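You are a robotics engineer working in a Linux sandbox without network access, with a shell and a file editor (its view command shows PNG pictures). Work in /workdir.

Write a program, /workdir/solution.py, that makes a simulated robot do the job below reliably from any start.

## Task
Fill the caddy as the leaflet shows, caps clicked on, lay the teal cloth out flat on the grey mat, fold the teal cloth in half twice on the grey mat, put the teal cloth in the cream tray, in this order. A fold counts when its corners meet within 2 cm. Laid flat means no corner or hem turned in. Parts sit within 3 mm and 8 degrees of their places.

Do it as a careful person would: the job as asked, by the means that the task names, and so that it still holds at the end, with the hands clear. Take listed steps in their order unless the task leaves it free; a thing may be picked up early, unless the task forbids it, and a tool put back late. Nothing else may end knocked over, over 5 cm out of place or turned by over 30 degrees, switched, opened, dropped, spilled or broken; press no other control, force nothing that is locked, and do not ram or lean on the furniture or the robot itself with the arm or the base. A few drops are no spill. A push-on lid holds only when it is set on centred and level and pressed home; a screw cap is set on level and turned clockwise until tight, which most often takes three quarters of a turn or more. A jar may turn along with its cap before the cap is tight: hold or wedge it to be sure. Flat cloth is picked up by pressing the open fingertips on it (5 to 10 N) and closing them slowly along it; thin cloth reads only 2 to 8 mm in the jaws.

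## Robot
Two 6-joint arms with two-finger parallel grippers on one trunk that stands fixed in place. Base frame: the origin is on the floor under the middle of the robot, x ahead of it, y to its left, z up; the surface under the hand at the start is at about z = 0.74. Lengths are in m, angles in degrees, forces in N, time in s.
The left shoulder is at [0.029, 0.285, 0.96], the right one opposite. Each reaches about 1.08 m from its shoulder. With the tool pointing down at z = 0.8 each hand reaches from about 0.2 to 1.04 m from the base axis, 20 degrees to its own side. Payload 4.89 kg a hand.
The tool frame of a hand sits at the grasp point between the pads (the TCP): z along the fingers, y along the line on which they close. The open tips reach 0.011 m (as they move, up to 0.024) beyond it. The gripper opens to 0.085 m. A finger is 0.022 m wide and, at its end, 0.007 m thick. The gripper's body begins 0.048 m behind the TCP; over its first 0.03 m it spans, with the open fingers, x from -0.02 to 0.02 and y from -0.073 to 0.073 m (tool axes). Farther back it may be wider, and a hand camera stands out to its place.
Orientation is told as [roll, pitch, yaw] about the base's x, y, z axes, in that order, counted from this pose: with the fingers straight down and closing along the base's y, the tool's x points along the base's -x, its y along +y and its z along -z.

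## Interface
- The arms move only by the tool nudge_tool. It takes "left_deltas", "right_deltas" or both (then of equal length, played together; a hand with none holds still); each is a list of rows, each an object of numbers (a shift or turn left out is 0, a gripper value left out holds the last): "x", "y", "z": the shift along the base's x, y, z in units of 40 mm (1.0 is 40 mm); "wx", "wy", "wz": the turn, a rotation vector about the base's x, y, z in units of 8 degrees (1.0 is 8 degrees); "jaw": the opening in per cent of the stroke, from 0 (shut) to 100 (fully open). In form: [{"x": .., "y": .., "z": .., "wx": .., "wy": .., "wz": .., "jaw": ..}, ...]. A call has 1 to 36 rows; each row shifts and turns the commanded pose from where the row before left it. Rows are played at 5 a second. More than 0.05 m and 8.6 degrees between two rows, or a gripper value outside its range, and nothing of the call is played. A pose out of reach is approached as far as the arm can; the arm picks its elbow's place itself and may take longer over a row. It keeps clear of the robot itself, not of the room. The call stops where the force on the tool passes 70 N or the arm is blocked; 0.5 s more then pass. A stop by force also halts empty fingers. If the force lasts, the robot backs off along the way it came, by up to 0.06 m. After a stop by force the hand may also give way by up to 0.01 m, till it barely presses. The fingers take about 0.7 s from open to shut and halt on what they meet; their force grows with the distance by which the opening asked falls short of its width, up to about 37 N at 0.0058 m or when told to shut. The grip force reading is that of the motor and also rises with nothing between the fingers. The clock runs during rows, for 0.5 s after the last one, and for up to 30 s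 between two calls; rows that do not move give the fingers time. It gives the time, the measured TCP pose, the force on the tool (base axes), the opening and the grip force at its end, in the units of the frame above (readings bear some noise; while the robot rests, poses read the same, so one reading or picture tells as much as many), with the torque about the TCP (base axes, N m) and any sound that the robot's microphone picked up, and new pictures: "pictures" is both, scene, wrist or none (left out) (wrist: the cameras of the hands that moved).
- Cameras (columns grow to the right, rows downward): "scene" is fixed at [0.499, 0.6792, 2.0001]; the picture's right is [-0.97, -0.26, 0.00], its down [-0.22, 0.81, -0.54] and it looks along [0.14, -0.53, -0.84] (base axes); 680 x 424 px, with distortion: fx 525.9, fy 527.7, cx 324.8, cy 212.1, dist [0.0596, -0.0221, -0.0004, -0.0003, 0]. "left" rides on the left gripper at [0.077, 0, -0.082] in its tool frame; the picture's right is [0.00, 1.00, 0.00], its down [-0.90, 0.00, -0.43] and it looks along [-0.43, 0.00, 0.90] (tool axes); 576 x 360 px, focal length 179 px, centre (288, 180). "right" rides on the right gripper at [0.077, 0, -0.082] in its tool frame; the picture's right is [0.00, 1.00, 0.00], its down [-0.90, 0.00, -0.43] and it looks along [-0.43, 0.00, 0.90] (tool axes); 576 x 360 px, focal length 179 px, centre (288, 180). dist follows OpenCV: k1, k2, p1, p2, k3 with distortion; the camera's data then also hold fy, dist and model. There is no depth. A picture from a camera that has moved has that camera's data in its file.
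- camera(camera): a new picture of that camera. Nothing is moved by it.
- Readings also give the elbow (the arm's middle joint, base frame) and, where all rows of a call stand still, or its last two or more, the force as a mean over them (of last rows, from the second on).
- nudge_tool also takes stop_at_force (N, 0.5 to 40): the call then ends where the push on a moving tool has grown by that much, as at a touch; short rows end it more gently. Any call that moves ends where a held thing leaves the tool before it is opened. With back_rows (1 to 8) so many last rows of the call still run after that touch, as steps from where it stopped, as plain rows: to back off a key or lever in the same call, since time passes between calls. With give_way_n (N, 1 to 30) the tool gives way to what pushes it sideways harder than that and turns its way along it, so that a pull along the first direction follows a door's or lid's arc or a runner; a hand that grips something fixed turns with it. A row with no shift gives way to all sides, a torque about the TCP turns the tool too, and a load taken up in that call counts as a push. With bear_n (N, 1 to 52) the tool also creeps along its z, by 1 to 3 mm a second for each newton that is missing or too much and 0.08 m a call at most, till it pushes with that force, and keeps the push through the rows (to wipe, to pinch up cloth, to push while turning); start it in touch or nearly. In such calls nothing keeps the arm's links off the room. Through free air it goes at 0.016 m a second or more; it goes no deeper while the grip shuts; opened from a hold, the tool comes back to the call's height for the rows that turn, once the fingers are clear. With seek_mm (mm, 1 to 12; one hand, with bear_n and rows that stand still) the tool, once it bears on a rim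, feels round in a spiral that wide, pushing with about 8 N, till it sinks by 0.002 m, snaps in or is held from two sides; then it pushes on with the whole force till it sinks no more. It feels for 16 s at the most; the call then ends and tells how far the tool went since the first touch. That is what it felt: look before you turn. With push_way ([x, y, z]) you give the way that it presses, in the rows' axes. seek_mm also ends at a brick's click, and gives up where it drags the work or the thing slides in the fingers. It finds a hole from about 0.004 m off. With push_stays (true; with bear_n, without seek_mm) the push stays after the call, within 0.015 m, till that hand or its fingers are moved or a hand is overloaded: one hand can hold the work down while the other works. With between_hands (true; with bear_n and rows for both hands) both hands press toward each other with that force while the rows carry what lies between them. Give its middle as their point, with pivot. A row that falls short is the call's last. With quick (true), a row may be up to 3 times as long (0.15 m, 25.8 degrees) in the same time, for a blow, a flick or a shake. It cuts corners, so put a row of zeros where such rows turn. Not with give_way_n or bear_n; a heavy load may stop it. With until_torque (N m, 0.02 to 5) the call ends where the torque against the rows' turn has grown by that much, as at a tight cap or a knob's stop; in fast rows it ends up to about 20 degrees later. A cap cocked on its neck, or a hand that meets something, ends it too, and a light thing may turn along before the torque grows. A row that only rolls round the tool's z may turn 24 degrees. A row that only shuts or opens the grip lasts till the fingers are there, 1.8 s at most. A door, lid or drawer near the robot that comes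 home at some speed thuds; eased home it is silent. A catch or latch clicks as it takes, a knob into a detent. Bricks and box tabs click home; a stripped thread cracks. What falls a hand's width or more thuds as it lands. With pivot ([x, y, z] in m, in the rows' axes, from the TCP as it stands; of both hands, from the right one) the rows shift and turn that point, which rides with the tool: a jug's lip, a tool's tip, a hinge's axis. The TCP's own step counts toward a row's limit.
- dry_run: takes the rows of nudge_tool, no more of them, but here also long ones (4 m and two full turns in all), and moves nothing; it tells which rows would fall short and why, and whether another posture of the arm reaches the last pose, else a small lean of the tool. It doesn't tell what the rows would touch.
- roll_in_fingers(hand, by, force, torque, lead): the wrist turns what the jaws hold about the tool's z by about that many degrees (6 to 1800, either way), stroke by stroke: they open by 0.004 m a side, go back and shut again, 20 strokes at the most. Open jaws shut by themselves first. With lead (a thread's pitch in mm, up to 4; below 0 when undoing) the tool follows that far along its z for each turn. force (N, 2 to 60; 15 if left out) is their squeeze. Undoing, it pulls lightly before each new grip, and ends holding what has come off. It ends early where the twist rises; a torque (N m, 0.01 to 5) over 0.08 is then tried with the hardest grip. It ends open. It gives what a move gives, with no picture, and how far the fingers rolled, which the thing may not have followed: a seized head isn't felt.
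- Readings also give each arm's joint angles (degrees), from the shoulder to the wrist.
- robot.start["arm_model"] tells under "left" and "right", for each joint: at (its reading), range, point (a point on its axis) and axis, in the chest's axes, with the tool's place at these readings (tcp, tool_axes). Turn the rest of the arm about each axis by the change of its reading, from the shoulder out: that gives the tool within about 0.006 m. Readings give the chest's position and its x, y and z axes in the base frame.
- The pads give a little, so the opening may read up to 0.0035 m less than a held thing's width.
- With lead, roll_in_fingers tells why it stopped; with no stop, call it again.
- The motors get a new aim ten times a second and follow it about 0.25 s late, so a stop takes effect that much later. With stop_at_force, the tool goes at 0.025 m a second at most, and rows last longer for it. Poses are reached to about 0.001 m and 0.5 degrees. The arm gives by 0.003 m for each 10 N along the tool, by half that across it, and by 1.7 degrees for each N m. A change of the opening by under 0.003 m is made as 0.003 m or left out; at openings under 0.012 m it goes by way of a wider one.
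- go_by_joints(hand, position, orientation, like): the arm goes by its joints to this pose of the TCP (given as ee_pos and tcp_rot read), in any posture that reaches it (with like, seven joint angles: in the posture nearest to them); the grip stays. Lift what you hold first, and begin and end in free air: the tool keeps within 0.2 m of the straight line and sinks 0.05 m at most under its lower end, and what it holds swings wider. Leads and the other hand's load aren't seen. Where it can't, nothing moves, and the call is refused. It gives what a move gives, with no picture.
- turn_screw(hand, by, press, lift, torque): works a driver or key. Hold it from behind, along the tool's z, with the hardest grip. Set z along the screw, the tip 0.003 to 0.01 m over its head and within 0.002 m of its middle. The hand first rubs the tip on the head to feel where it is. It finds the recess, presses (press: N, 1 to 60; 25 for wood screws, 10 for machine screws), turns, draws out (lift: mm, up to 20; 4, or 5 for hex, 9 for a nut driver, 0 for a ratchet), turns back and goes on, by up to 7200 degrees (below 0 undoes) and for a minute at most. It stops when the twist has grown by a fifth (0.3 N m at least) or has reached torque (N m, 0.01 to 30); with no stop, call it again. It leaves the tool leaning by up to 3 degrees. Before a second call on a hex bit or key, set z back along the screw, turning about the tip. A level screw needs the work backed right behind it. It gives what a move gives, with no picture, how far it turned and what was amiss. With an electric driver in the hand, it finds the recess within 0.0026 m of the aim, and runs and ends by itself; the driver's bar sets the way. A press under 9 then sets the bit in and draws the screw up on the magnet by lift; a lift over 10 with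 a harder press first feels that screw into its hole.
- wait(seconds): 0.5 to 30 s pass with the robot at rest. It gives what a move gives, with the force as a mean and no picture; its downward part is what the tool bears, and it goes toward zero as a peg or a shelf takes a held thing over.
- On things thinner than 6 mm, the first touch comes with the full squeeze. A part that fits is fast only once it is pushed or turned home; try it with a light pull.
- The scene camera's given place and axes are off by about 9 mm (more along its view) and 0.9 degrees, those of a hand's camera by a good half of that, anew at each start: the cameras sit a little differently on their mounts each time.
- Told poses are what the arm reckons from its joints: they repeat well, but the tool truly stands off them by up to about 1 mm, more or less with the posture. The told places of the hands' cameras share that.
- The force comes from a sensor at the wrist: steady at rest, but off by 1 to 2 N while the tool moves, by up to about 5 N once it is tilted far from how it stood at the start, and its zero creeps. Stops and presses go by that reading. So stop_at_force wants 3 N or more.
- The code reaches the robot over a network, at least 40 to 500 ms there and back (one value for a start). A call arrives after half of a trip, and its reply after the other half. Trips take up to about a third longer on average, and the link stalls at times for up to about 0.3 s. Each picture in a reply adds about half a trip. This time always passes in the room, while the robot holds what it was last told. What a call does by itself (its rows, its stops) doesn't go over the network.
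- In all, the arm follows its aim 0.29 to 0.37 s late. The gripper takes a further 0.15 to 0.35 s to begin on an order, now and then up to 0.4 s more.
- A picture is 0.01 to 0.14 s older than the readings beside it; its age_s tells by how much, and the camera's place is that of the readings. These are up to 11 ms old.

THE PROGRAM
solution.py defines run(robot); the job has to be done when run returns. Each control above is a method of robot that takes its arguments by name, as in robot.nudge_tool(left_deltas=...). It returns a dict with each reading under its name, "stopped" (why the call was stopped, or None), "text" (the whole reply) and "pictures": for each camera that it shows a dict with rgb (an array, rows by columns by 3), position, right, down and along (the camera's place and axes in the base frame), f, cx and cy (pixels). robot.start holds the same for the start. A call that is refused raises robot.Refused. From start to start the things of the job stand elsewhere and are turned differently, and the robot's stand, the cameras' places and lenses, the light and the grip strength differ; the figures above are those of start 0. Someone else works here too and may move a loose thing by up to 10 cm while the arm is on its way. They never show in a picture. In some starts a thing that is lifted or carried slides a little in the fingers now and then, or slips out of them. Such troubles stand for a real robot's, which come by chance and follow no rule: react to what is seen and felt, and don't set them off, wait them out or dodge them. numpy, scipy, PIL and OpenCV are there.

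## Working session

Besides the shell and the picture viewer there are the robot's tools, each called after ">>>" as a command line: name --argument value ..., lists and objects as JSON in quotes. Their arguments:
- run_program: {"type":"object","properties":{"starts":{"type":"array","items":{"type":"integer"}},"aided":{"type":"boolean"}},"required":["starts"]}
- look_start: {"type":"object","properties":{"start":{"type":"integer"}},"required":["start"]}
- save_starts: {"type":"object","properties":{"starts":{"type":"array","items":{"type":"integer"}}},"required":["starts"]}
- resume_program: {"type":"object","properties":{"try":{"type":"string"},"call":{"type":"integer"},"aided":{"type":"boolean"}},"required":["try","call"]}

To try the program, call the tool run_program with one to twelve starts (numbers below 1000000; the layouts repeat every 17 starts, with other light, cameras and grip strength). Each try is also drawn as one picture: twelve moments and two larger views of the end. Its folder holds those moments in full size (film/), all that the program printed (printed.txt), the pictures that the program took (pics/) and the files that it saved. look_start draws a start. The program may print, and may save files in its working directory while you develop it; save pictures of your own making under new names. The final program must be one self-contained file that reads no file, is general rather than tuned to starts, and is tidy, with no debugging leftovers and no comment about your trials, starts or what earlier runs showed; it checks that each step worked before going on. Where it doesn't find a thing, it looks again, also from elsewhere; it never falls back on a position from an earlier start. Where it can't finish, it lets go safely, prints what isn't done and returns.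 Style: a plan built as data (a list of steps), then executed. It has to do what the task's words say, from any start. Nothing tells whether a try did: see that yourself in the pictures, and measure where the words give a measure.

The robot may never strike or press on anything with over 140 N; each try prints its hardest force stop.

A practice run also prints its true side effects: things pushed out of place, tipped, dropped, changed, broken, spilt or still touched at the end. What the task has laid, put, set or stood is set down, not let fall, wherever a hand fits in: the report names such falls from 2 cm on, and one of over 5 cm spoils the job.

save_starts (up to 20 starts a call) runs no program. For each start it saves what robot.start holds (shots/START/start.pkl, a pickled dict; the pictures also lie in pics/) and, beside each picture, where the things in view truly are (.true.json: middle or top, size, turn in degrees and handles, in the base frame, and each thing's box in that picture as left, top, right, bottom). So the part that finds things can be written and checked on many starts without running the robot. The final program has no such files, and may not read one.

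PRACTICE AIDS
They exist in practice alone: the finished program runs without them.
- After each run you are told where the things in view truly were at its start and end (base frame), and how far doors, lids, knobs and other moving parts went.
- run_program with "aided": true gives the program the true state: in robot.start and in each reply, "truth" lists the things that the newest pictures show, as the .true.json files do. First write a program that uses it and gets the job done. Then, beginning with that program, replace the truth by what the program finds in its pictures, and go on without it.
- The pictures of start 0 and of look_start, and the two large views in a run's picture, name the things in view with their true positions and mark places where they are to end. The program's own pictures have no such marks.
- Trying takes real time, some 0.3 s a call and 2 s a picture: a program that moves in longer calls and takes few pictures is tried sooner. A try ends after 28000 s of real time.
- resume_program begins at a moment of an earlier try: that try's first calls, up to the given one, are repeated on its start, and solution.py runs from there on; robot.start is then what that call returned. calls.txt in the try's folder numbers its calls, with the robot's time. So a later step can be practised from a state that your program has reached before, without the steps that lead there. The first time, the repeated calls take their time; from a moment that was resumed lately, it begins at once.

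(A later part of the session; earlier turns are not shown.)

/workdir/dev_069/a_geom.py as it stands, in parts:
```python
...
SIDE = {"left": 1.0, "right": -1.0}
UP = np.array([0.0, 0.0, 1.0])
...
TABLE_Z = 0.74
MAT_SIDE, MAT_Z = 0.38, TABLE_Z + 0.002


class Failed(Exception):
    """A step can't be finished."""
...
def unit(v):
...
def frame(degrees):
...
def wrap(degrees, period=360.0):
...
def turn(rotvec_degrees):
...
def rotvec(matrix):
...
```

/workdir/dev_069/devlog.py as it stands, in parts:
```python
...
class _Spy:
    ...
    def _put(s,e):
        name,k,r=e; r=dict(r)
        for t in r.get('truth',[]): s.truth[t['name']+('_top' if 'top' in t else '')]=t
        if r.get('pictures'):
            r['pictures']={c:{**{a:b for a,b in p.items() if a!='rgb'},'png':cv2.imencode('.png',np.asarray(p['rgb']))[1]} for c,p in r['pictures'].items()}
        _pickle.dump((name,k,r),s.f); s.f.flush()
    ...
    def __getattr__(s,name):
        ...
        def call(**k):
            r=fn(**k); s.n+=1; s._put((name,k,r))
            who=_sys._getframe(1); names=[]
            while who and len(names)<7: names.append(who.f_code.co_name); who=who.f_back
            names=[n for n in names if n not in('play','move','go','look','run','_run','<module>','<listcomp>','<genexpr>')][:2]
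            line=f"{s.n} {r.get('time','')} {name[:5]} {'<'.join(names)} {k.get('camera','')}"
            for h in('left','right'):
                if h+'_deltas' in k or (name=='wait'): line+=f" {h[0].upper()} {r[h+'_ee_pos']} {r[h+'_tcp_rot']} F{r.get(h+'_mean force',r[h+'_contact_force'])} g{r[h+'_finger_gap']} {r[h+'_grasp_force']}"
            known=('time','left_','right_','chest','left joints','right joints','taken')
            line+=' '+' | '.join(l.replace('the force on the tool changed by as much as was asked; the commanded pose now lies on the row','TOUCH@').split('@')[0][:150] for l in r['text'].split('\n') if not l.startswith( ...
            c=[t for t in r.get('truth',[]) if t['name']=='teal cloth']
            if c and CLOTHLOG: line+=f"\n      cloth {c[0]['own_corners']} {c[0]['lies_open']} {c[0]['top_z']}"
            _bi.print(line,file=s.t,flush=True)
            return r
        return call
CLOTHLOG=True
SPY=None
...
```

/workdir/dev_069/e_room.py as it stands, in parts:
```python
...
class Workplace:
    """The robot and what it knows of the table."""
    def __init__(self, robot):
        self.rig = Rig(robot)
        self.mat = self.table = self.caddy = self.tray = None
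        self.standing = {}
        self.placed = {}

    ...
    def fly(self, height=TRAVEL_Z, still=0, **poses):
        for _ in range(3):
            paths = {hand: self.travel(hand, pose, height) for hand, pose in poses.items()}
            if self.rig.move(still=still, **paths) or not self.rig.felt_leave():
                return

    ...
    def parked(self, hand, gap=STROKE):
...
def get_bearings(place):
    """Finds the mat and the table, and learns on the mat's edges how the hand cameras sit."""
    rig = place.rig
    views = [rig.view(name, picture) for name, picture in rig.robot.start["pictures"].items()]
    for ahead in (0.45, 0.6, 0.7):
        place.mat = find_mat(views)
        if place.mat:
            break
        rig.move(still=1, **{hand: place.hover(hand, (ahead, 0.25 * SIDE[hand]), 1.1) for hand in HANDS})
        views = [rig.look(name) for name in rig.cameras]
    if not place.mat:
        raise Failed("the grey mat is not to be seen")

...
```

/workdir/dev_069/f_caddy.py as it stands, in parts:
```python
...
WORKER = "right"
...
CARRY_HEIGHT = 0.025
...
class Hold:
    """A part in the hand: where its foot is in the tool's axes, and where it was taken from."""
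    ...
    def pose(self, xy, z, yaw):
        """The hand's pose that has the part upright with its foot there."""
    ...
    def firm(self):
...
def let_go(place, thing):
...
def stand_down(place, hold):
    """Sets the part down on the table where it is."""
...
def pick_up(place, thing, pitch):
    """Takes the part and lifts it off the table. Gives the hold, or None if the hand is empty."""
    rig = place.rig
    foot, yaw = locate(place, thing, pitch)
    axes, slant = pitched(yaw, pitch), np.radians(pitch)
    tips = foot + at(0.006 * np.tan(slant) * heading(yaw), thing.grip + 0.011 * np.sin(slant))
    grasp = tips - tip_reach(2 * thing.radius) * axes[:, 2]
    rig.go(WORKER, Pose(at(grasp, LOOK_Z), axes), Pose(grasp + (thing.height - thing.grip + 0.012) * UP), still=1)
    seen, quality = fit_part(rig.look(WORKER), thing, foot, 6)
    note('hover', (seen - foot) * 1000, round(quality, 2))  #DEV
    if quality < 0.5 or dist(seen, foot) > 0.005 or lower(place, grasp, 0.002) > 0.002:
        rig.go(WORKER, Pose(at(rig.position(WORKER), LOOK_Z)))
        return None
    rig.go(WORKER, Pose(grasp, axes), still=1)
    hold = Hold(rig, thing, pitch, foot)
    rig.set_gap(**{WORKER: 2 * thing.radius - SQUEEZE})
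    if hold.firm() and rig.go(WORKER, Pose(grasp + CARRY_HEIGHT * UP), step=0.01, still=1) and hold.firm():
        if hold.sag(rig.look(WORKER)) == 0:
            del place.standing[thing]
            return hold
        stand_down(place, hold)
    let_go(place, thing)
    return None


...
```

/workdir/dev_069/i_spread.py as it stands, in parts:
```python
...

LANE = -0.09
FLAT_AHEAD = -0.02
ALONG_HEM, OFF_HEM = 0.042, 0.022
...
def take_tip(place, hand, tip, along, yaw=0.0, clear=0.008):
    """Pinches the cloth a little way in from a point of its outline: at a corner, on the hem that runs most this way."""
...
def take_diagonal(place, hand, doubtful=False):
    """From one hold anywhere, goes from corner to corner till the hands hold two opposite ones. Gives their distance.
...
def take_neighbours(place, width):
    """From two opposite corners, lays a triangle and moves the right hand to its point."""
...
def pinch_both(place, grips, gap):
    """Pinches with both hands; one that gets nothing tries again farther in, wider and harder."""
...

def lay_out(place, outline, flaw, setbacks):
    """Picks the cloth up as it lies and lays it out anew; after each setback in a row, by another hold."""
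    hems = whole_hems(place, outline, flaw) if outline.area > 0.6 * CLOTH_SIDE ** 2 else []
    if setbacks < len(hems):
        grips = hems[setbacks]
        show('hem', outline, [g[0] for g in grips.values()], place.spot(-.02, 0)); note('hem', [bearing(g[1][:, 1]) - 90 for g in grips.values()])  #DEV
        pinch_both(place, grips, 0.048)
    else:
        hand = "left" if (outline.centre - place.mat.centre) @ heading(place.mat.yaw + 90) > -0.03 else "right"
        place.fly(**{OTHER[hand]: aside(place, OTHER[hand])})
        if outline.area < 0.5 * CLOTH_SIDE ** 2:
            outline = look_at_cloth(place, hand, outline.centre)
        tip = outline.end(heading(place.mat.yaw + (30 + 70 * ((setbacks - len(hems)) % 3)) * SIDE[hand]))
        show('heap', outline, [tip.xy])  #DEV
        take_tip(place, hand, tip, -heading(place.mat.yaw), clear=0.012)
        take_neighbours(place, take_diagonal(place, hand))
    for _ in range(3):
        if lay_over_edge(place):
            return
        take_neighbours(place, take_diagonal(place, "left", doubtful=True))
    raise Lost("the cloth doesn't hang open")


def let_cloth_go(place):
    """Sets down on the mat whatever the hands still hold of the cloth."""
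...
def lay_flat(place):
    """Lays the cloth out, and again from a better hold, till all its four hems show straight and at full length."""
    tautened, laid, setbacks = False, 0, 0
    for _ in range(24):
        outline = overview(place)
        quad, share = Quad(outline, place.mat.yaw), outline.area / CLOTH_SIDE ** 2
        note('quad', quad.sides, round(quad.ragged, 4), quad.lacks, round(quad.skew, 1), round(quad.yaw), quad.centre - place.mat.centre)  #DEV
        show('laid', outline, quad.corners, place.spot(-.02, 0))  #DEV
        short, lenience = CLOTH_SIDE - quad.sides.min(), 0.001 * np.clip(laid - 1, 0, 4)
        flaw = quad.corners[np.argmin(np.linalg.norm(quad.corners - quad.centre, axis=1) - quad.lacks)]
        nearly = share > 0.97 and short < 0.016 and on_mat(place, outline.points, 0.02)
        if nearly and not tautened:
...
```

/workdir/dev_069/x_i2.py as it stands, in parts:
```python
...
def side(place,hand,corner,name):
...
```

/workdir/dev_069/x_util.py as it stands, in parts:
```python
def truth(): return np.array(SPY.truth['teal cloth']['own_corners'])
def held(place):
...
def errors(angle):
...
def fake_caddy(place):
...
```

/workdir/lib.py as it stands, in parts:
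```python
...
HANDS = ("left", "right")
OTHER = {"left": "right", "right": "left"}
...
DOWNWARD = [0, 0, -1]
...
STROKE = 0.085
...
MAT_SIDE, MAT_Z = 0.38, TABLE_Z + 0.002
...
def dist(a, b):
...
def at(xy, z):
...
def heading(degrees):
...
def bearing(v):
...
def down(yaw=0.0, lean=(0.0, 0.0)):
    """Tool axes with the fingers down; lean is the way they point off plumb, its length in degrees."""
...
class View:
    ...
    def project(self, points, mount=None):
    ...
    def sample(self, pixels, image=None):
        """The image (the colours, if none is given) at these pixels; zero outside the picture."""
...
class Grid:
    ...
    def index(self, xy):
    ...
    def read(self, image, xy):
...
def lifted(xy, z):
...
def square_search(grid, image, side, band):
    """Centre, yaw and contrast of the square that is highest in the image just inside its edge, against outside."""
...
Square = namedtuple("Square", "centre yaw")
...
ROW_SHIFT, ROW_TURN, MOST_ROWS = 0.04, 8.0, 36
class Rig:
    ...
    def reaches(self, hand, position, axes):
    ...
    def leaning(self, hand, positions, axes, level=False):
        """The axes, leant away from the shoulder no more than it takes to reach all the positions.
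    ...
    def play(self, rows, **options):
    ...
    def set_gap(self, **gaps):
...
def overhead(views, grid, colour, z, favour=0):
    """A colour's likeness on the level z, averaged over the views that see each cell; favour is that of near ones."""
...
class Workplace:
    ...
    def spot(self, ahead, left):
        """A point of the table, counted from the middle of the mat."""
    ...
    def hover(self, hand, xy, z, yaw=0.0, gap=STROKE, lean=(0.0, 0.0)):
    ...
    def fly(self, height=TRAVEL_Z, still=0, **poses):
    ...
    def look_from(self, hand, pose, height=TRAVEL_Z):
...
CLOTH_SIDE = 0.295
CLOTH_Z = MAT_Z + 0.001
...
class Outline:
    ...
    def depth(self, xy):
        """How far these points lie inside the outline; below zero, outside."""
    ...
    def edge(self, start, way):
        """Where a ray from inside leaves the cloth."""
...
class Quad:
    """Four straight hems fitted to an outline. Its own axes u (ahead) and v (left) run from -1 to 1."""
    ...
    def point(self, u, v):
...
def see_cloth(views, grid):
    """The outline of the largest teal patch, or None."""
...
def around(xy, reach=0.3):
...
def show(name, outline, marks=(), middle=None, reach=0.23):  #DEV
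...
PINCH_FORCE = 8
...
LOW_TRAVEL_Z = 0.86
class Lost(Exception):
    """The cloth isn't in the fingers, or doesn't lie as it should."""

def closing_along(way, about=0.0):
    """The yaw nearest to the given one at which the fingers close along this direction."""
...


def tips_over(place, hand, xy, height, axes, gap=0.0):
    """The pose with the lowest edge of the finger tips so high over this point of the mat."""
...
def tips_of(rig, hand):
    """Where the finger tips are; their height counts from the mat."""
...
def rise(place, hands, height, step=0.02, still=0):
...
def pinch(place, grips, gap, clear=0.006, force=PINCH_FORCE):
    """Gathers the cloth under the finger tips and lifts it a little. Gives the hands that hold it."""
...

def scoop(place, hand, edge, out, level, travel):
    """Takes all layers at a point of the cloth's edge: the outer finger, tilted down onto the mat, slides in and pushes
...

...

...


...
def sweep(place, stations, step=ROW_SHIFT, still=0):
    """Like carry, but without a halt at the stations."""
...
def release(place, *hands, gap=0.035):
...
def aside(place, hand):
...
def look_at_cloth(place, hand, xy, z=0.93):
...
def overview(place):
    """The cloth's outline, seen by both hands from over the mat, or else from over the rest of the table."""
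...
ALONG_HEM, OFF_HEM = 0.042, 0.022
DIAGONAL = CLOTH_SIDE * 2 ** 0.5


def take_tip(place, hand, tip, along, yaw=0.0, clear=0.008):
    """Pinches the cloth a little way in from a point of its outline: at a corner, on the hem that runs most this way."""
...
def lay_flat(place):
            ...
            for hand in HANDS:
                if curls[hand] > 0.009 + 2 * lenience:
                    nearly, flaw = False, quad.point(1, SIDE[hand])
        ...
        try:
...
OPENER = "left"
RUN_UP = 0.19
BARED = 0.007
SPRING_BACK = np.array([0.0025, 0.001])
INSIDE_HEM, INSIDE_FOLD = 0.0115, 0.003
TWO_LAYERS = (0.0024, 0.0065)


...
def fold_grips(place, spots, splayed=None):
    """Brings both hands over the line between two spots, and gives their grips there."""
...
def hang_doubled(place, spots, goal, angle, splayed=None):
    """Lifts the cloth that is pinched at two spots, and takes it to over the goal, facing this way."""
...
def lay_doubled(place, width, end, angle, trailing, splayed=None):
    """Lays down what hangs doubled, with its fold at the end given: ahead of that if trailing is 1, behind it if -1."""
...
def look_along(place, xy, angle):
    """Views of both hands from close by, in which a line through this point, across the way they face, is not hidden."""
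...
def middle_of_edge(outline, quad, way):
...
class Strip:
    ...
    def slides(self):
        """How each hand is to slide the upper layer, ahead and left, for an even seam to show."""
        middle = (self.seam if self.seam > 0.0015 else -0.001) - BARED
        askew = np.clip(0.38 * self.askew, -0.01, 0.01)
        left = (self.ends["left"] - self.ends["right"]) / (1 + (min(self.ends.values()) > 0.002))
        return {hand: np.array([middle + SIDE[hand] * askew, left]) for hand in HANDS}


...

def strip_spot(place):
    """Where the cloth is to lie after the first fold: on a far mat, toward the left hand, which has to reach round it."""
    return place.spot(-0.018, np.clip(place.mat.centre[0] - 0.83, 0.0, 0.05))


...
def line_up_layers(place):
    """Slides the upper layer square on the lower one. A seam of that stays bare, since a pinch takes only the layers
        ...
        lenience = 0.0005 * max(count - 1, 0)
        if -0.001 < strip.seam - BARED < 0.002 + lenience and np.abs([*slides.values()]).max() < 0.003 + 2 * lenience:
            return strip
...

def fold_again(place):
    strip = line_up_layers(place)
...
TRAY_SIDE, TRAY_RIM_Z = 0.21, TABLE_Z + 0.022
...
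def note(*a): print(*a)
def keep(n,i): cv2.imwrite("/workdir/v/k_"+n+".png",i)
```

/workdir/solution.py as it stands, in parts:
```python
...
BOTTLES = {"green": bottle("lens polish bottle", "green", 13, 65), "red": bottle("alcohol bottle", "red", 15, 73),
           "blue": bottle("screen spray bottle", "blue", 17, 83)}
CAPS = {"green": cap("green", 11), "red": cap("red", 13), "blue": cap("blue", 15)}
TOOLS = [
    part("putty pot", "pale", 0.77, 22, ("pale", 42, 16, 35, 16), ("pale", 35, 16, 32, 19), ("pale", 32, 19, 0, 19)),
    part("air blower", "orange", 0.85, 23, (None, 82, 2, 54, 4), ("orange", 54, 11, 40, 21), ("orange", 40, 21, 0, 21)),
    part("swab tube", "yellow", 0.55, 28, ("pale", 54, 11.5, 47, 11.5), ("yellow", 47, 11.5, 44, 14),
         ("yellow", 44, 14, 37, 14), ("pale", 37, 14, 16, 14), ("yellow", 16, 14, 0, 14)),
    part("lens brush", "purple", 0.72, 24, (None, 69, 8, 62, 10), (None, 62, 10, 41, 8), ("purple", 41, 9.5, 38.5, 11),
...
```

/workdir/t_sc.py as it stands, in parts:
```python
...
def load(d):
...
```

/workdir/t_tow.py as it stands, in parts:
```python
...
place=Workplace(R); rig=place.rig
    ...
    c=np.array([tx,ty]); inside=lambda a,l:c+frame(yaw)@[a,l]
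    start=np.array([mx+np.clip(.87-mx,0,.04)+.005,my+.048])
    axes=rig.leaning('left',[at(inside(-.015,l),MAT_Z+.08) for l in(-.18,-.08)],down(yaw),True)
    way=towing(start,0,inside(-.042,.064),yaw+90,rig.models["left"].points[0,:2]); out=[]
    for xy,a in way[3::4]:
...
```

View /workdir/v/a.png

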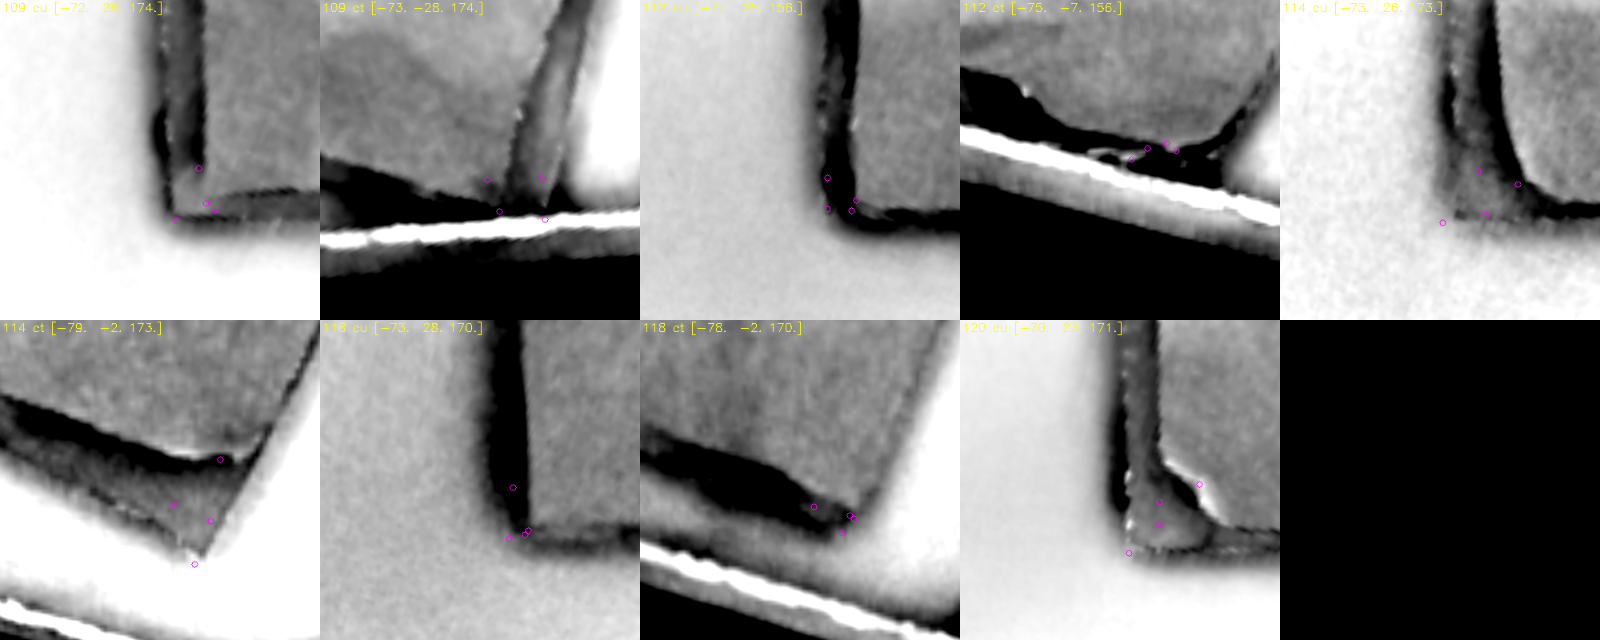

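```bash
cd /workdir; python3 - <<'E'
import re
def sub(f,a,b):
    s=open(f).read(); assert s.count(a)==1,(f,a,s.count(a)); open(f,'w').write(s.replace(a,b))
f='dev/i_spread.py'
sub(f,'DIAGONAL = CLOTH_SIDE * 2 ** 0.5\n','DIAGONAL = CLOTH_SIDE * 2 ** 0.5\n# The far left corner ends up on top of the folded cloth, where nothing holds it down.\nMOST_CURL = {"left": 0.005, "right": 0.016}\n')
sub(f,'curls[hand] > 0.009 + 2 * lenience','curls[hand] > MOST_CURL[hand] + 2 * lenience')
f='dev/j_fold.py'
sub(f,'BARED = 0.007\n','BARED, BARED_END = 0.0075, 0.0028\n')
sub(f,'INSIDE_HEM, INSIDE_FOLD = 0.0115, 0.003\nTWO_LAYERS = (0.0024, 0.0065)\n','INSIDE_HEM, INSIDE_FOLD = 0.0105, 0.003\nTWO_LAYERS = 0.0026\nMOST_CORNER_GAP = 0.0175\n')
sub(f,'''        """How each hand is to slide the upper layer, ahead and left, for an even seam to show."""''','''        """How each hand is to slide the upper layer, ahead and left, for an even seam to show, and a little of the left
        end: the second fold takes up more of the upper layer's right half."""''')
sub(f,'(1 + (min(self.ends.values()) > 0.002))\n','(1 + (min(self.ends.values()) > 0.002)) - BARED_END\n')
sub(f,'if -0.001 < strip.seam - BARED < 0.002 + lenience','if -0.001 < strip.seam - BARED < 0.0015 + lenience')
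sub(f,'''def strip_spot(place):
    """Where the cloth is to lie after the first fold: on a far mat, toward the left hand, which has to reach round it."""
    return place.spot(-0.018, np.clip(place.mat.centre[0] - 0.83, 0.0, 0.05))
''','''def fold_spot(place, ahead=-0.018):
    """Where a fold is laid: on a far mat, toward the left hand, which has to reach round it."""
    return place.spot(ahead, np.clip(place.mat.centre[0] - 0.83, 0.0, 0.05))
''')
s=open(f).read().replace('strip_spot(','fold_spot(')
i=s.index('def fold_again(place):')
s=s[:i]+'''def pinch_strip(place):
    """Pinches the strip's middle at its fold and at its open edge. Gives the two spots, once both layers are held."""
    rig, gap = place.rig, 0.046
    for farther_out in (0.0, 0.002):
        strip = line_up_layers(place)
        quad, out = strip.quad, heading(strip.quad.yaw)
        fold = middle_of_edge(look_along(place, quad.centre - 0.05 * out, quad.yaw)[1], quad, -out)
        note('foldedge', round(1000 * (fold - strip.fold) @ out, 1), round(1000 * dist(fold, strip.hem), 1))  #DEV
        spots = {OPENER: strip.hem - (INSIDE_HEM - farther_out) * out, OTHER[OPENER]: fold + INSIDE_FOLD * out}
        if len(pinch(place, fold_grips(place, spots, OPENER), gap)) == 2 and rig.gap(OPENER) > TWO_LAYERS:
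            return spots
        note('UNPINCH')  #DEV
        unpinch(place, gap)
    raise Lost("the two layers can't be pinched up together")


def fold_again(place):
    spots, angle = pinch_strip(place), place.mat.yaw
    end = fold_spot(place, np.clip(0.87 - place.mat.centre[0], 0.0, 0.04))
    hang_doubled(place, spots, end - RUN_UP * heading(angle), angle, OPENER)
    lay_doubled(place, dist(*spots.values()), end, angle, -1, OPENER)
    check_corners(place, folded_twice(place)[1])


def folded_twice(place):
    """The outline and the edges of the cloth, if it lies there as a square of half its side."""
    outline = overview(place)
    quad = Quad(outline, place.mat.yaw)
    note('quad', quad.sides, round(quad.ragged, 4), quad.lacks, round(quad.skew, 1), round(quad.yaw), quad.centre - place.mat.centre)  #DEV
    show('fold2', outline, quad.corners, None, 0.12); errors(place.mat.yaw)  #DEV
    if np.abs(quad.sides - CLOTH_SIDE / 2).max() > 0.025:
        raise Lost("the second fold is askew")
    return outline, quad


def corner_gap(view, corner, inward):
    """How far from the outermost corner the top layer begins: at the innermost edge of shade."""
    outline = see_cloth([view], around(corner, 0.06))
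    if outline is None:
        return np.inf
    tip, steps = outline.end(-heading(inward), 0.002).xy, np.arange(0.003, 0.04, 0.0005)
    rays = np.array([heading(inward + angle) for angle in range(-30, 31, 5)])[:, None]
    inner, outer = (view.sample(view.project(lifted(tip + rays * (steps[:, None] + s), CLOTH_Z)))[..., 1] + 1
                    for s in (0.0012, -0.0012))
    contrast = ndimage.uniform_filter1d(np.log(inner / outer), 3, axis=0)
    corner_gap.all = np.max(steps * (contrast > 0.09), 1)  #DEV
    return np.percentile(np.max(steps * (contrast > 0.09), 1), 25)


def check_corners(place, quad):
    """Looks at the four free corners, from a little outside: one that stands up then seems to lie farther back."""
    corner = quad.point(-1, 1)
    inward = bearing(quad.centre - corner)
    place.fly(**{OTHER[OPENER]: aside(place, OTHER[OPENER])})
    view = place.look_from(OPENER, place.hover(OPENER, corner, 0.83, inward / 2), LOW_TRAVEL_Z)
    rise(place, [OPENER], 0.08, ROW_SHIFT)
    note('GAP', round(1000 * corner_gap(view, corner, inward), 1), np.round(1000 * corner_gap.all).astype(int), corner, round(inward)); closeup_of(view, corner)  #DEV
    if corner_gap(view, corner, inward) > MOST_CORNER_GAP:
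        raise Untidy("the corners of the folded cloth don't meet well")


'''
open(f,'w').write(s)
f='dev/h_handle.py'
sub(f,'''def closing_along(''','''class Untidy(Lost):
    """The cloth lies about as it should, but not well enough to be sure of."""


def closing_along(''')
sub(f,'''def scoop(''','''def unpinch(place, gap):
    """Presses what both hands have pinched up down again, and smooths it by opening the fingers on it."""
    rise(place, HANDS, -0.012, 0.006)
    for rows in ([{}] * 5, [{"jaw": float(100 * g / STROKE)} for g in np.linspace(0.013, gap, 8)]):
        place.rig.play({hand: rows for hand in HANDS}, bear_n=PINCH_FORCE, push_way=DOWNWARD)
    place.rig.set_gap(left=gap, right=gap)
    rise(place, HANDS, 0.04)


def scoop(''')
E
cat >> dev/x_util.py <<'E'
def closeup_of(v,c):
    u,w=v.project(at(c,MAT_Z)).astype(int); r=50
    keep('cu',cv2.resize(np.clip(v.raw[max(w-r,0):w+r,max(u-r,0):u+r,::-1],0,255).astype(np.uint8),(400,400),interpolation=cv2.INTER_CUBIC))
E
./mk.sh dev/x_util.py dev/x_g2.py; cat > t_stack2.py <<'E'
import pickle,itertools
from lib import *
for s,name,v,v2,c in pickle.load(open('v/stack.pkl','rb')):
    o=see_cloth([v],around(c[:,:2].mean(0),.2)); m=c[:,:2].mean(0); inward=-45 if name=='cu' else {109:32,112:10,114:18,118:23}[s]
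    g=corner_gap(v,m,inward); print(s,name,round(1000*g,1),np.round(1000*corner_gap.all).astype(int),round(1000*max(dist(a,b) for a in c for b in c)))
E
python3 t_stack2.py
```

```text
109 cu 0.0 [30  0  0  0  0  0  0  0  0  0 17 16 26] 17
109 ct 11.5 [34 23 24 23  4 13 14 14 14 12 12 11 10] 20
112 cu 9.0 [ 8  8  8  9 10 10 11 12 12 14 15 20 21] 13
112 ct 5.5 [6 6 6 6 6 6 6 6 6 6 6 6 6] 11
114 cu 22.0 [24 23 22 22 22 22 23 24 26 28 32 38 40] 22
114 ct 23.0 [30 24 23 22 22 24 24 26 28 32 38 38  0] 25
118 cu 5.5 [ 4  5  6  6  6  7  7  7  8  8 10 10 10] 14
118 ct 5.0 [ 5  5  6  6  6  6  7  7  7  9 10  5  0] 12
120 cu 20.5 [22 21 20 20 20 20 22 22 22 22 22 22 23] 23
```

```bash
cd /workdir; python3 - <<'E'
def sub(f,a,b):
    s=open(f).read(); assert s.count(a)==1,(f,a,s.count(a)); open(f,'w').write(s.replace(a,b))
sub('dev/e_room.py','self.mat = self.table = self.caddy = self.tray = None','self.mat = self.table = self.caddy = self.tray = self.free_corner = None')
sub('dev/a_geom.py','MAT_SIDE, MAT_Z = 0.38, TABLE_Z + 0.002\n','MAT_SIDE, MAT_Z = 0.38, TABLE_Z + 0.002\nTRAY_SIDE, TRAY_RIM_Z = 0.21, TABLE_Z + 0.022\n')
sub('dev/j_fold.py','''> MOST_CORNER_GAP:
''','''> MOST_CORNER_GAP:
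        place.free_corner = corner
''')
f='dev/i_spread.py'
sub(f,'''def lay_out(place, outline, flaw, setbacks):''','''def off_tray(place, points):
    """How far these points lie outside the tray's rim; below zero, inside."""
    return np.abs((points - place.tray.centre) @ frame(place.tray.yaw)).max(-1) - TRAY_SIDE / 2


def take_from_tray(place, outline, setbacks):
    """Pinches a cloth that lies in or on the tray, well clear of the rim."""
    points = outline.grid.xy[outline.mask][::40]
    xy = points[np.argmax(np.minimum(np.abs(off_tray(place, points)) - 0.02, outline.depth(points)))]
    if not pinch(place, {"left": (xy, down(place.tray.yaw + 40 * (setbacks % 3)))}, 0.048, 0.02):
        raise Lost("the cloth can't be pinched up")


def take_heap(place, outline, setbacks):
    """Pinches a cloth that lies anyhow at one of its ends. Gives the hand that holds it."""
    hand = "left" if (outline.centre - place.mat.centre) @ heading(place.mat.yaw + 90) > -0.03 else "right"
    place.fly(**{OTHER[hand]: aside(place, OTHER[hand])})
    if outline.area < 0.5 * CLOTH_SIDE ** 2:
        outline = look_at_cloth(place, hand, outline.centre)
    way = heading(place.mat.yaw + (30 + 70 * (setbacks % 3)) * SIDE[hand])
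    if place.free_corner is not None:
        way, place.free_corner = unit(place.free_corner - outline.centre), None
    tip = outline.end(way)
    show('heap', outline, [tip.xy])  #DEV
    take_tip(place, hand, tip, -heading(place.mat.yaw), clear=0.012)
    return hand


def lay_out(place, outline, flaw, setbacks):''')
s=open(f).read(); i=s.index('    if setbacks < len(hems):'); j=s.index('    for _ in range(3):\n        if lay_over_edge')
s=s[:i]+'''    if place.tray and off_tray(place, outline.points).min() < 0:
        place.fly(right=aside(place, "right"))
        place.free_corner = None
        take_from_tray(place, look_at_cloth(place, "left", outline.centre - [0.06, 0.0], 0.97), setbacks)
        take_neighbours(place, take_diagonal(place, "left", doubtful=True))
    elif setbacks < len(hems):
        grips = hems[setbacks]
        show('hem', outline, [g[0] for g in grips.values()], place.spot(-.02, 0)); note('hem', [bearing(g[1][:, 1]) - 90 for g in grips.values()])  #DEV
        pinch_both(place, grips, 0.048)
    else:
        take_neighbours(place, take_diagonal(place, take_heap(place, outline, setbacks - len(hems))))
'''+s[j:]
open(f,'w').write(s)
E
cat > dev/k_tray.py <<'E'
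# ---------------------------------------------------------------- putting the cloth in the tray

TOW_LENGTH, TOW_ASKEW, TOW_REACH = 0.09, 30, 0.99
BEARER = "left"


def find_tray(place):
    """Notes where the tray stands, from two views or more, and gives these."""
    views, grid = [], place.grid(0.003)
    for ahead, left, z in ((0.06, 0.3, 0.98), (0.02, 0.45, 1.0), (-0.1, 0.36, 1.05), (0.0, 0.1, 1.05)):
        views.append(place.look_from(BEARER, place.hover(BEARER, place.spot(ahead, left), z)))
        cream = overhead(views, grid, "cream", (TABLE_Z + TRAY_RIM_Z) / 2)
        centre, yaw, contrast = square_search(grid, cream, TRAY_SIDE, 0.015)
        if contrast > 0.4 and len(views) > 1:
            place.tray = Square(centre, yaw)
            note('tray', place.tray, round(contrast, 2), SPY.truth.get('cream tray', {}).get('centre'))  #DEV
            return views
    raise Failed("the cream tray is not to be seen")


def towing(start, first, end, last, shoulder):
    """Points along a smooth way by which a cloth is drawn by the left part of its edge, and how it faces at each."""
    t = np.linspace(0, 1, 200)[:, None]
    line = ((1 - t) ** 3 * start + 3 * (1 - t) ** 2 * t * (start + 0.16 * heading(first + TOW_ASKEW))
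            + 3 * (1 - t) * t ** 2 * (end - 0.2 * heading(last + TOW_ASKEW + 15)) + t ** 3 * end)
    line = shoulder + (line - shoulder) * np.minimum(1, TOW_REACH / np.linalg.norm(line - shoulder, axis=1))[:, None]
    tail, angles = start - TOW_LENGTH * heading(first + TOW_ASKEW), [first]
    for xy in line:
        angles.append(angles[-1] + wrap(bearing(xy - tail) - TOW_ASKEW - angles[-1]))
        tail = xy - TOW_LENGTH * heading(angles[-1] + TOW_ASKEW)
    return list(zip(line, angles[1:]))[4::5]


def put_in_tray(place):
    """Takes the folded cloth by its last fold, where all four layers end, and draws it over the tray's rim, so that it
    never hangs open."""
    find_tray(place)
    rig, tray = place.rig, place.tray

    def inside(ahead, left):
        return tray.centre + frame(tray.yaw) @ [ahead, left]

    axes = rig.leaning(BEARER, [at(inside(-0.015, left), MAT_Z + 0.08) for left in (-0.18, -0.08)], down(tray.yaw), True)

    def tool(angle):
        return turn((angle - 90 - tray.yaw) * UP) @ axes

    for more in (0.0, 0.005, 0.01):
        outline, quad = folded_twice(place)
        out = heading(quad.yaw)
        edge = outline.edge(quad.point(0, 0.65), out)
        place.fly(**{OTHER[BEARER]: aside(place, OTHER[BEARER])})
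        if scoop(place, BEARER, edge, out, tips_over(place, BEARER, edge + 0.005 * out, 0.0, tool(quad.yaw)).axes, 0.024 + more):
            break
    else:
        raise Lost("the folded cloth can't be taken")
    stations, shoulder = [], rig.models[BEARER].points[0, :2]
    for xy, angle in towing(tips_of(rig, BEARER)[:2], quad.yaw, inside(-0.04, 0.067), tray.yaw + 90, shoulder):
        left = (xy - tray.centre) @ heading(tray.yaw + 90)
        height = np.interp(left, [-0.2, -0.14, -0.05, 0.06], [0.035, 0.06, 0.055, 0.014])
        stations.append({BEARER: tips_over(place, BEARER, xy, height, tool(angle))})
    for first in range(0, len(stations), 10):
        sweep(place, stations[first:first + 10], still=1)
    release(place, BEARER, gap=0.028)


def check_tray(place):
    """Makes sure that the cloth lies within the tray, and is still folded."""
    find_tray(place)
    outline = look_at_cloth(place, BEARER, place.tray.centre - [0.06, 0], 0.97)
    quad = Quad(outline, place.tray.yaw + 90)
    note('intray', quad.sides, round(quad.ragged, 4), round(off_tray(place, outline.points).max(), 4), 'at', (quad.centre - place.tray.centre) @ frame(place.tray.yaw), round(quad.yaw - place.tray.yaw - 90))  #DEV
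    show('tray', outline, [], None, .14); errors(place.tray.yaw + 90)  #DEV
    if off_tray(place, outline.points).max() > 0.01:
        raise Untidy("the cloth doesn't lie within the tray")
    if np.abs(quad.sides - CLOTH_SIDE / 2).max() > 0.03:
        raise Untidy("the cloth has come unfolded")
    check_corners(place, quad)


E
./mk.sh dev/x_util.py dev/x_g2.py; sed -i 's/start=np.array(\[mx+np.clip(.87-mx,0,.04)+.005,my+.048\])/start=np.array([mx+np.clip(.87-mx,0,.04)+.005,my+.048+np.clip(mx-.83,0,.05)])/; s/inside(-.042,.064)/inside(-.04,.067)/' t_tow.py; cat >> t_tow.py <<'E'
    ax=turn((-90-yaw)*UP)@axes; p=tips_over(place,'left',start+[.005,0],0,ax); print('   scoop extra lean',round(np.linalg.norm(rotvec(p.axes@ax.T))),rig.reaches('left',p.position,p.axes),np.round(p.axes[2],2))
E
python3 t_tow.py; grep -E "scoop|out of reach" runs/069_start120/log.txt | tail -5 | cut -c1-330
```

```text
0 lean nan (-42,-273,6,+0) (-10,-242,10,+0) (15,-209,15,+10) (33,-174,21,+10) (43,-136,29,+10) (46,-98,39,+5) (39,-58,49,+5) (23,-17,62,+0) (-3,25,74,+0) (-40,67,87,+0)
   scoop extra lean 0 True [ 0.  0. -1.]
1 lean 20 (-70,-261,12,+5) (-38,-228,14,+25) (-16,-194,19,+30) (-12,-159,30,+10) (-9,-124,38,+5) (-7,-89,44,+5) (-7,-54,49,+5) (-8,-16,53,+5) (-11,25,57,+5) (-40,67,73,+0)
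   scoop extra lean 0 True [-0.34  0.   -0.94]
2 lean 5 (-45,-269,9,+0) (-14,-237,12,+5) (11,-204,16,+20) (29,-169,22,+25) (40,-132,29,+15) (44,-95,38,+15) (38,-56,48,+10) (23,-16,61,+10) (-3,25,73,+0) (-40,67,86,+0)
   scoop extra lean 0 True [-0.09  0.   -1.  ]
3 lean 30 (-121,-251,-0,+0) (-82,-224,2,+0) (-47,-194,5,+15) (-26,-160,14,+5) (-15,-123,24,+0) (-6,-87,31,+0) (2,-51,37,+0) (9,-15,41,+0) (-5,25,55,+0) (-40,67,75,+0)
   scoop extra lean 0 True [-0.5   0.   -0.87]
4 lean 0 (-53,-272,0,+0) (-19,-244,4,+0) (8,-212,10,+0) (28,-177,17,+0) (40,-140,26,+0) (44,-100,36,+0) (38,-60,48,+0) (23,-18,60,+0) (-3,24,73,+0) (-40,67,86,+0)
   scoop extra lean 0 True [ 0.  0. -1.]
9 lean 0 (-1,-301,27,+0) (21,-261,29,+0) (38,-221,32,+0) (49,-181,37,+10) (54,-140,43,+10) (52,-100,50,+10) (43,-59,58,+10) (25,-17,68,+15) (-3,25,79,+10) (-40,67,89,+5)
   scoop extra lean 0 True [ 0.  0. -1.]
10 lean 0 (-93,-279,15,+0) (-61,-244,16,+0) (-31,-208,18,+0) (-6,-172,21,+0) (12,-134,26,+5) (23,-96,32,+5) (25,-56,41,+10) (16,-16,52,+10) (-5,25,66,+5) (-40,67,81,+0)
   scoop extra lean 0 True [ 0.  0. -1.]
11 lean 10 (-127,-276,-8,+0) (-86,-250,-4,+0) (-49,-220,2,+0) (-18,-185,9,+0) (5,-147,16,+5) (19,-106,26,+0) (23,-64,36,+0) (15,-20,49,+0) (-5,24,64,+0) (-40,67,80,+0)
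   scoop extra lean 0 True [-0.17 -0.   -0.98]
15 lean 0 (-100,-283,-3,+0) (-62,-254,1,+0) (-29,-222,7,+0) (-2,-186,13,+0) (17,-147,21,+0) (27,-106,30,+0) (28,-63,41,+0) (18,-20,53,+0) (-4,24,67,+0) (-40,67,82,+0)
   scoop extra lean 0 True [ 0.  0. -1.]
16 lean 0 (-4,-263,18,+0) (21,-229,20,+0) (40,-194,24,+0) (52,-160,30,+0) (58,-125,37,+0) (55,-89,45,+0) (45,-52,56,+0) (26,-14,67,+0) (-2,25,79,+0) (-40,67,89,+0)
   scoop extra lean 0 True [ 0.  0. -1.]
219 392.6 nudge fly<scoop  L [0.8993, -0.0237, 0.812] [-3.9, -20.8, -87.0] F[-0.6, -0.2, 2.6] g0.0284 0.0 left hand out of reach, approached as far as the arm can: row 14 (row 14: joint 3 at its end (1 is at the shoulder); short by 0.008 m and 2.0 degrees)
220 394.0 nudge shift<scoop  L [0.8983, -0.024, 0.7877] [-4.4, -20.3, -86.4] F[0.0, 0.3, 2.3] g0.0284 0.1 left hand out of reach, approached as far as the arm can: row 3 (row 3: joint 3 at its end (1 is at the shoulder); short by 0.012 m and 1.0 degrees)/workdir/t_tow.py:14: RuntimeWarning: invalid value encountered in arccos
  print(k,'lean %.0f'%np.degrees(np.arccos(-axes[2,2])),' '.join(out))
```

```bash
cd /workdir; python3 - <<'E'
def sub(f,a,b):
    s=open(f).read(); assert s.count(a)==1,(f,a,s.count(a)); open(f,'w').write(s.replace(a,b))
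sub('dev/k_tray.py','''        if scoop(place, BEARER, edge, out, tips_over(place, BEARER, edge + 0.005 * out, 0.0, tool(quad.yaw)).axes, 0.024 + more):''','''        level = tips_over(place, BEARER, edge + 0.015 * out, 0.0, tool(quad.yaw)).axes
        if scoop(place, BEARER, edge, out, level, 0.024 + more):''')
sub('dev/e_room.py','self.mat = self.table = self.caddy = self.tray = self.free_corner = None','self.mat = self.table = self.caddy = self.tray = None\n        self.hold = self.free_corner = None')
sub('dev/f_caddy.py','''    hold = Hold(rig, thing, pitch, foot)
''','''    hold = place.hold = Hold(rig, thing, pitch, foot)
''')
sub('dev/f_caddy.py','''    rig = place.rig
    rig.set_gap(**{WORKER: 2 * thing.radius + 0.009})
''','''    rig, place.hold = place.rig, None
    rig.set_gap(**{WORKER: 2 * thing.radius + 0.009})
''')
sub('dev/i_spread.py','''    for _ in range(24):
        outline = overview(place)''','''    while place.rig.reply["time"] < PATIENCE:
        outline = overview(place)''')
sub('dev/i_spread.py','LANE = -0.09\n','PATIENCE = 1650\nLANE = -0.09\n')
E
cat > dev/l_plan.py <<'E'
# ---------------------------------------------------------------- the plan

Step = namedtuple("Step", "name action arguments", defaults=((),))

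SPREAD = Step("lay the cloth out flat on the mat", lay_flat)
PLAN = [
    Step("find the mat and the table", get_bearings),
    Step("find the caddy", measure_caddy),
    *(Step(f"put the {thing.name} in the caddy", set_in_socket, (thing,)) for thing in BOTTLES.values()),
    *(Step(f"click the {colour} cap on", put_cap_on, (colour,)) for colour in CAPS),
    *(Step(f"put the {thing.name} in the caddy", set_in_socket, (thing,)) for thing in TOOLS),
    Step("check the caddy", check_caddy),
    SPREAD,
    Step("fold the cloth in half", fold_once),
    Step("fold the cloth in half again", fold_again),
    Step("put the cloth in the tray", put_in_tray),
    Step("check the cloth in the tray", check_tray),
    Step("check that the caddy is still filled", check_caddy),
]
TIME_TO_REDO = 400


def execute(place, todo):
    """Works the steps off the list. Where the cloth goes wrong, it is spread out anew while there is time."""
    while todo:
        step = todo[0]
        try:
            step.action(place, *step.arguments)
            note('DONE', step.action.__name__, place.rig.reply['time'])  #DEV
            del todo[0]
        except Lost as trouble:
            note('END', repr(trouble))  #DEV
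            if place.rig.reply["time"] < PATIENCE - TIME_TO_REDO:
                print(f"Starting the cloth over: {trouble}.")
                todo[:] = PLAN[PLAN.index(SPREAD):]
                let_cloth_go(place)
            elif isinstance(trouble, Untidy):
                print(f"Not done well: {trouble}.")
                del todo[0]
            else:
                raise Failed(trouble)


def withdraw(place):
    """Sets down whatever the hands still hold, and takes them clear."""
    if place.table is None:
        return
    hold = place.hold
    if hold and hold.firm():
        place.fly(**{WORKER: hold.pose(hold.origin, TABLE_Z + CARRY_HEIGHT, hold.yaw)})
        stand_down(place, hold)
        let_go(place, hold.thing)
    let_cloth_go(place)
    place.fly(**{hand: place.parked(hand) for hand in HANDS})


def run(robot):
    place, todo = Workplace(robot), list(PLAN)
    try:
        execute(place, todo)
    except (Failed, robot.Refused) as trouble:
        print(f"Stopped: {trouble}. Not done: {'; '.join(step.name for step in todo)}.")
    finally:
        withdraw(place)
E
echo 'CLOTHLOG=False' > dev/x_none.py; sed -i 's/^CLOTHLOG=True/CLOTHLOG=False/' dev/devlog.py
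./mk.sh dev/x_util.py; python3 undef.py u
cat > t_mock.py <<'E'
import sys,copy,logs,numpy as np,solution as S
from solution import *
S.keep=lambda *a:None
d='runs/069_start118'; L=logs.load(d)
class Mock:
    start=L[0][2]; n=0; replay=True; pics=[]
    class Refused(Exception): pass
    def camera(s,camera):
        if s.replay: s.n+=1; return L[s.n][2]
        k=s.pics.pop(0) if len(s.pics)>1 else s.pics[0]; return {'pictures':{camera:list(L[k][2]['pictures'].values())[0]}}
    def nudge_tool(s,**k):
        if s.replay: s.n+=1; s.r=dict(L[s.n][2]); return s.r
        r=s.r=dict(s.r); r['time']+=1; r['stopped']=None; r['text']=''
        for h in HANDS:
            rows=k.get(h+'_deltas',[]); assert len(rows)<=36
            for row in rows:
                v=np.array([row.get(a,0) for a in('x','y','z','wx','wy','wz')],float); assert np.linalg.norm(v[:3])*.04<=.05 and np.linalg.norm(v[3:])*8<=8.6
                r[h+'_ee_pos']=list(np.array(r[h+'_ee_pos'])+v[:3]*.04)
                r[h+'_tcp_rot']=list((Rotation.from_rotvec(v[3:]*8,degrees=True)*Rotation.from_euler('xyz',r[h+'_tcp_rot'],degrees=True)).as_euler('xyz',degrees=True))
                if 'jaw' in row: r[h+'_finger_gap']=max(row['jaw']*.00085,.003)
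        return r
m=Mock(); place=Workplace(m)
class Spy: truth=logs.T(L[244][2]); note=staticmethod(print)
S.SPY=Spy
get_bearings(place); fake_caddy(place); m.replay=False
cams=[(i,list(e[2]['pictures'])[0]) for i,e in enumerate(L) if e[0]=='camera' and i>195]; print(cams)
def T(f,pics,*a):
    m.pics=list(pics)
    try: print(f.__name__,'->',f(place,*a))
    except (Lost,Failed) as e: print(f.__name__,repr(e))
import builtins; builtins.T=T; builtins.place=place; builtins.m=m
exec(open(sys.argv[1]).read())
E
echo > t_m1.py; python3 t_mock.py t_m1.py; grep -n camer runs/069_start118/log.txt | tail -16 | cut -c1-90
```

```text
undefined {'opener'}
unused {'status', 'resume', 'scenepic', None, 'say', 'crop', 'limit', '_', 'fake_caddy', 'plough', '__getattr__', 'cloth_truth', '__init__', 'closeup', 'corner_state', 'Layers', 'handpics', 'variant', 'hang', 'os'}
Square(centre=array([0.48379871, 0.0158786 ]), yaw=np.float64(0.08970996216105602)) (array([-0.23068277, -0.61023216]), array([0.45560616, 0.58010302])) [array([ 0.00167919, -0.00161178, -0.00168798, -0.42674964,  0.2511873 ,
        0.37909995]), array([-0.00131037,  0.00267217,  0.00591082,  0.18323726, -0.24799314,
        0.12601397])]
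[(197, 'left'), (198, 'right'), (202, 'left'), (203, 'right'), (209, 'left'), (210, 'right'), (213, 'left'), (215, 'left'), (218, 'left'), (220, 'left'), (222, 'left'), (223, 'right'), (231, 'left'), (232, 'right'), (234, 'scene'), (236, 'scene'), (238, 'scene'), (240, 'scene'), (244, 'left'), (246, 'left'), (248, 'left')]
256:210  camer overview<folded_twice right 
263:213  camer look_from<stack_views left 
266:215  camer look_from<stack_views left 
271:218  camer look_from<find_tray left 
273:220  camer look_from<find_tray left 
276:222  camer overview<folded_twice left 
277:223  camer overview<folded_twice right 
289:231  camer handpics<put_in_tray left 
290:232  camer handpics<put_in_tray right 
293:234  camer scenepic<put_in_tray scene 
297:236  camer scenepic<put_in_tray scene 
301:238  camer scenepic<put_in_tray scene 
305:240  camer scenepic<put_in_tray scene 
311:244  camer look_from<look_at_cloth left 
317:246  camer look_from<stack_views left 
320:248  camer look_from<stack_views left 
```

```bash
cd /workdir; cat > t_m1.py <<'E'
m.pics=[209,210]; o,q=folded_twice(place)
T(check_corners,[213],q)
T(put_in_tray,[218,220,222,223])
T(check_tray,[218,220,244,246]); 
m.pics=[244]; o=look_at_cloth(place,'left',place.tray.centre); print(off_tray(place,o.points).min())
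T(take_from_tray,[244],o,0)
T(lay_out,[244],o,None,0)
T(unpinch,[244],.046)
place.free_corner=q.point(-1,1); m.pics=[209,210]; o,q=folded_twice(place); T(take_heap,[209],o,0)
place.hold=Hold(place.rig,CAPS['red'],0,at(place.spot(0,-.4),.74)); place.rig.set_gap(right=.024,left=.08); T(withdraw,[244])
E
python3 t_mock.py t_m1.py 2>&1 | cut -c1-200 | tail -40
```

```text
Square(centre=array([0.48379871, 0.0158786 ]), yaw=np.float64(0.08970996216105602)) (array([-0.23068277, -0.61023216]), array([0.45560616, 0.58010302])) [array([ 0.00167919, -0.00161178, -0.00168798, 
        0.37909995]), array([-0.00131037,  0.00267217,  0.00591082,  0.18323726, -0.24799314,
        0.12601397])]
[(197, 'left'), (198, 'right'), (202, 'left'), (203, 'right'), (209, 'left'), (210, 'right'), (213, 'left'), (215, 'left'), (218, 'left'), (220, 'left'), (222, 'left'), (223, 'right'), (231, 'left'), 
quad [0.15751977 0.15038966 0.15209765 0.14884294] 0.002 [0.0066954  0.0049182  0.00641928 0.01200699] 0.4 0 [-0.01764524  0.00164252]
TRUE fold2 0.0231 0.27 [11, 10, 5, 5, 6, 9] [9 3 3 4] 0.763
ERR [(-1, -2, np.float64(9.0)), (4, 6, np.float64(3.0)), (1, -4, np.float64(3.0)), (-3, 0, np.float64(4.0))]
GAP 7.0 [ 7  7  7  7  8  8  8  9 10 10 12 16 19] [0.38736508 0.09212866] -43
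check_corners -> None
tray Square(centre=array([0.64220794, 0.338286  ]), yaw=np.float64(-18.0)) 0.49 [0.646, 0.337, 0.751]
quad [0.15728223 0.15056866 0.15254036 0.14800797] 0.0023 [0.00666004 0.00490396 0.00652558 0.01059656] 0.8 1 [-0.01765928  0.00187511]
TRUE fold2 0.0231 0.27 [11, 10, 5, 5, 6, 9] [9 3 3 4] 0.763
ERR [(-1, -2, np.float64(9.0)), (4, 6, np.float64(3.0)), (1, -4, np.float64(3.0)), (-3, 0, np.float64(4.0))]
gaps {'left': (0.003, 0.1)}
put_in_tray -> None
tray Square(centre=array([0.64220794, 0.338286  ]), yaw=np.float64(-18.0)) 0.49 [0.646, 0.337, 0.751]
intray [0.15127109 0.15007858 0.15264824 0.14774891] 0.0025 -0.0164 at [0.00535768 0.00631703] -3
TRUE tray 0.0227 0.27 [11, 10, 5, 5, 6, 9] [9 3 3 4] 0.763
ERR [(-3, 0, np.float64(9.0)), (7, -2, np.float64(3.0)), (-3, -2, np.float64(3.0)), (-1, 3, np.float64(4.0))]
GAP 4.0 [ 4  4  4  4  5  5  5  6  6  6  8  9 10] [0.55266826 0.30024395] 24
check_tray -> None
-0.04144502701169696
gaps {'left': (0.003, 0.1)}
take_from_tray -> None
gaps {'left': (0.003, 0.1)}
lay_out Lost("the cloth isn't where it was laid")
unpinch -> None
quad [0.15751977 0.15038966 0.15209765 0.14884294] 0.002 [0.0066954  0.0049182  0.00641928 0.01200699] 0.4 0 [-0.01764524  0.00164252]
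TRUE fold2 0.0231 0.27 [11, 10, 5, 5, 6, 9] [9 3 3 4] 0.763
ERR [(-1, -2, np.float64(9.0)), (4, 6, np.float64(3.0)), (1, -4, np.float64(3.0)), (-3, 0, np.float64(4.0))]
TRUE heap 0.0229 0.27 [11, 10, 5, 5, 6, 9] [9 3 3 4] 0.763
gaps {'left': (0.003, 0.1)}
take_heap -> left
withdraw -> None
```

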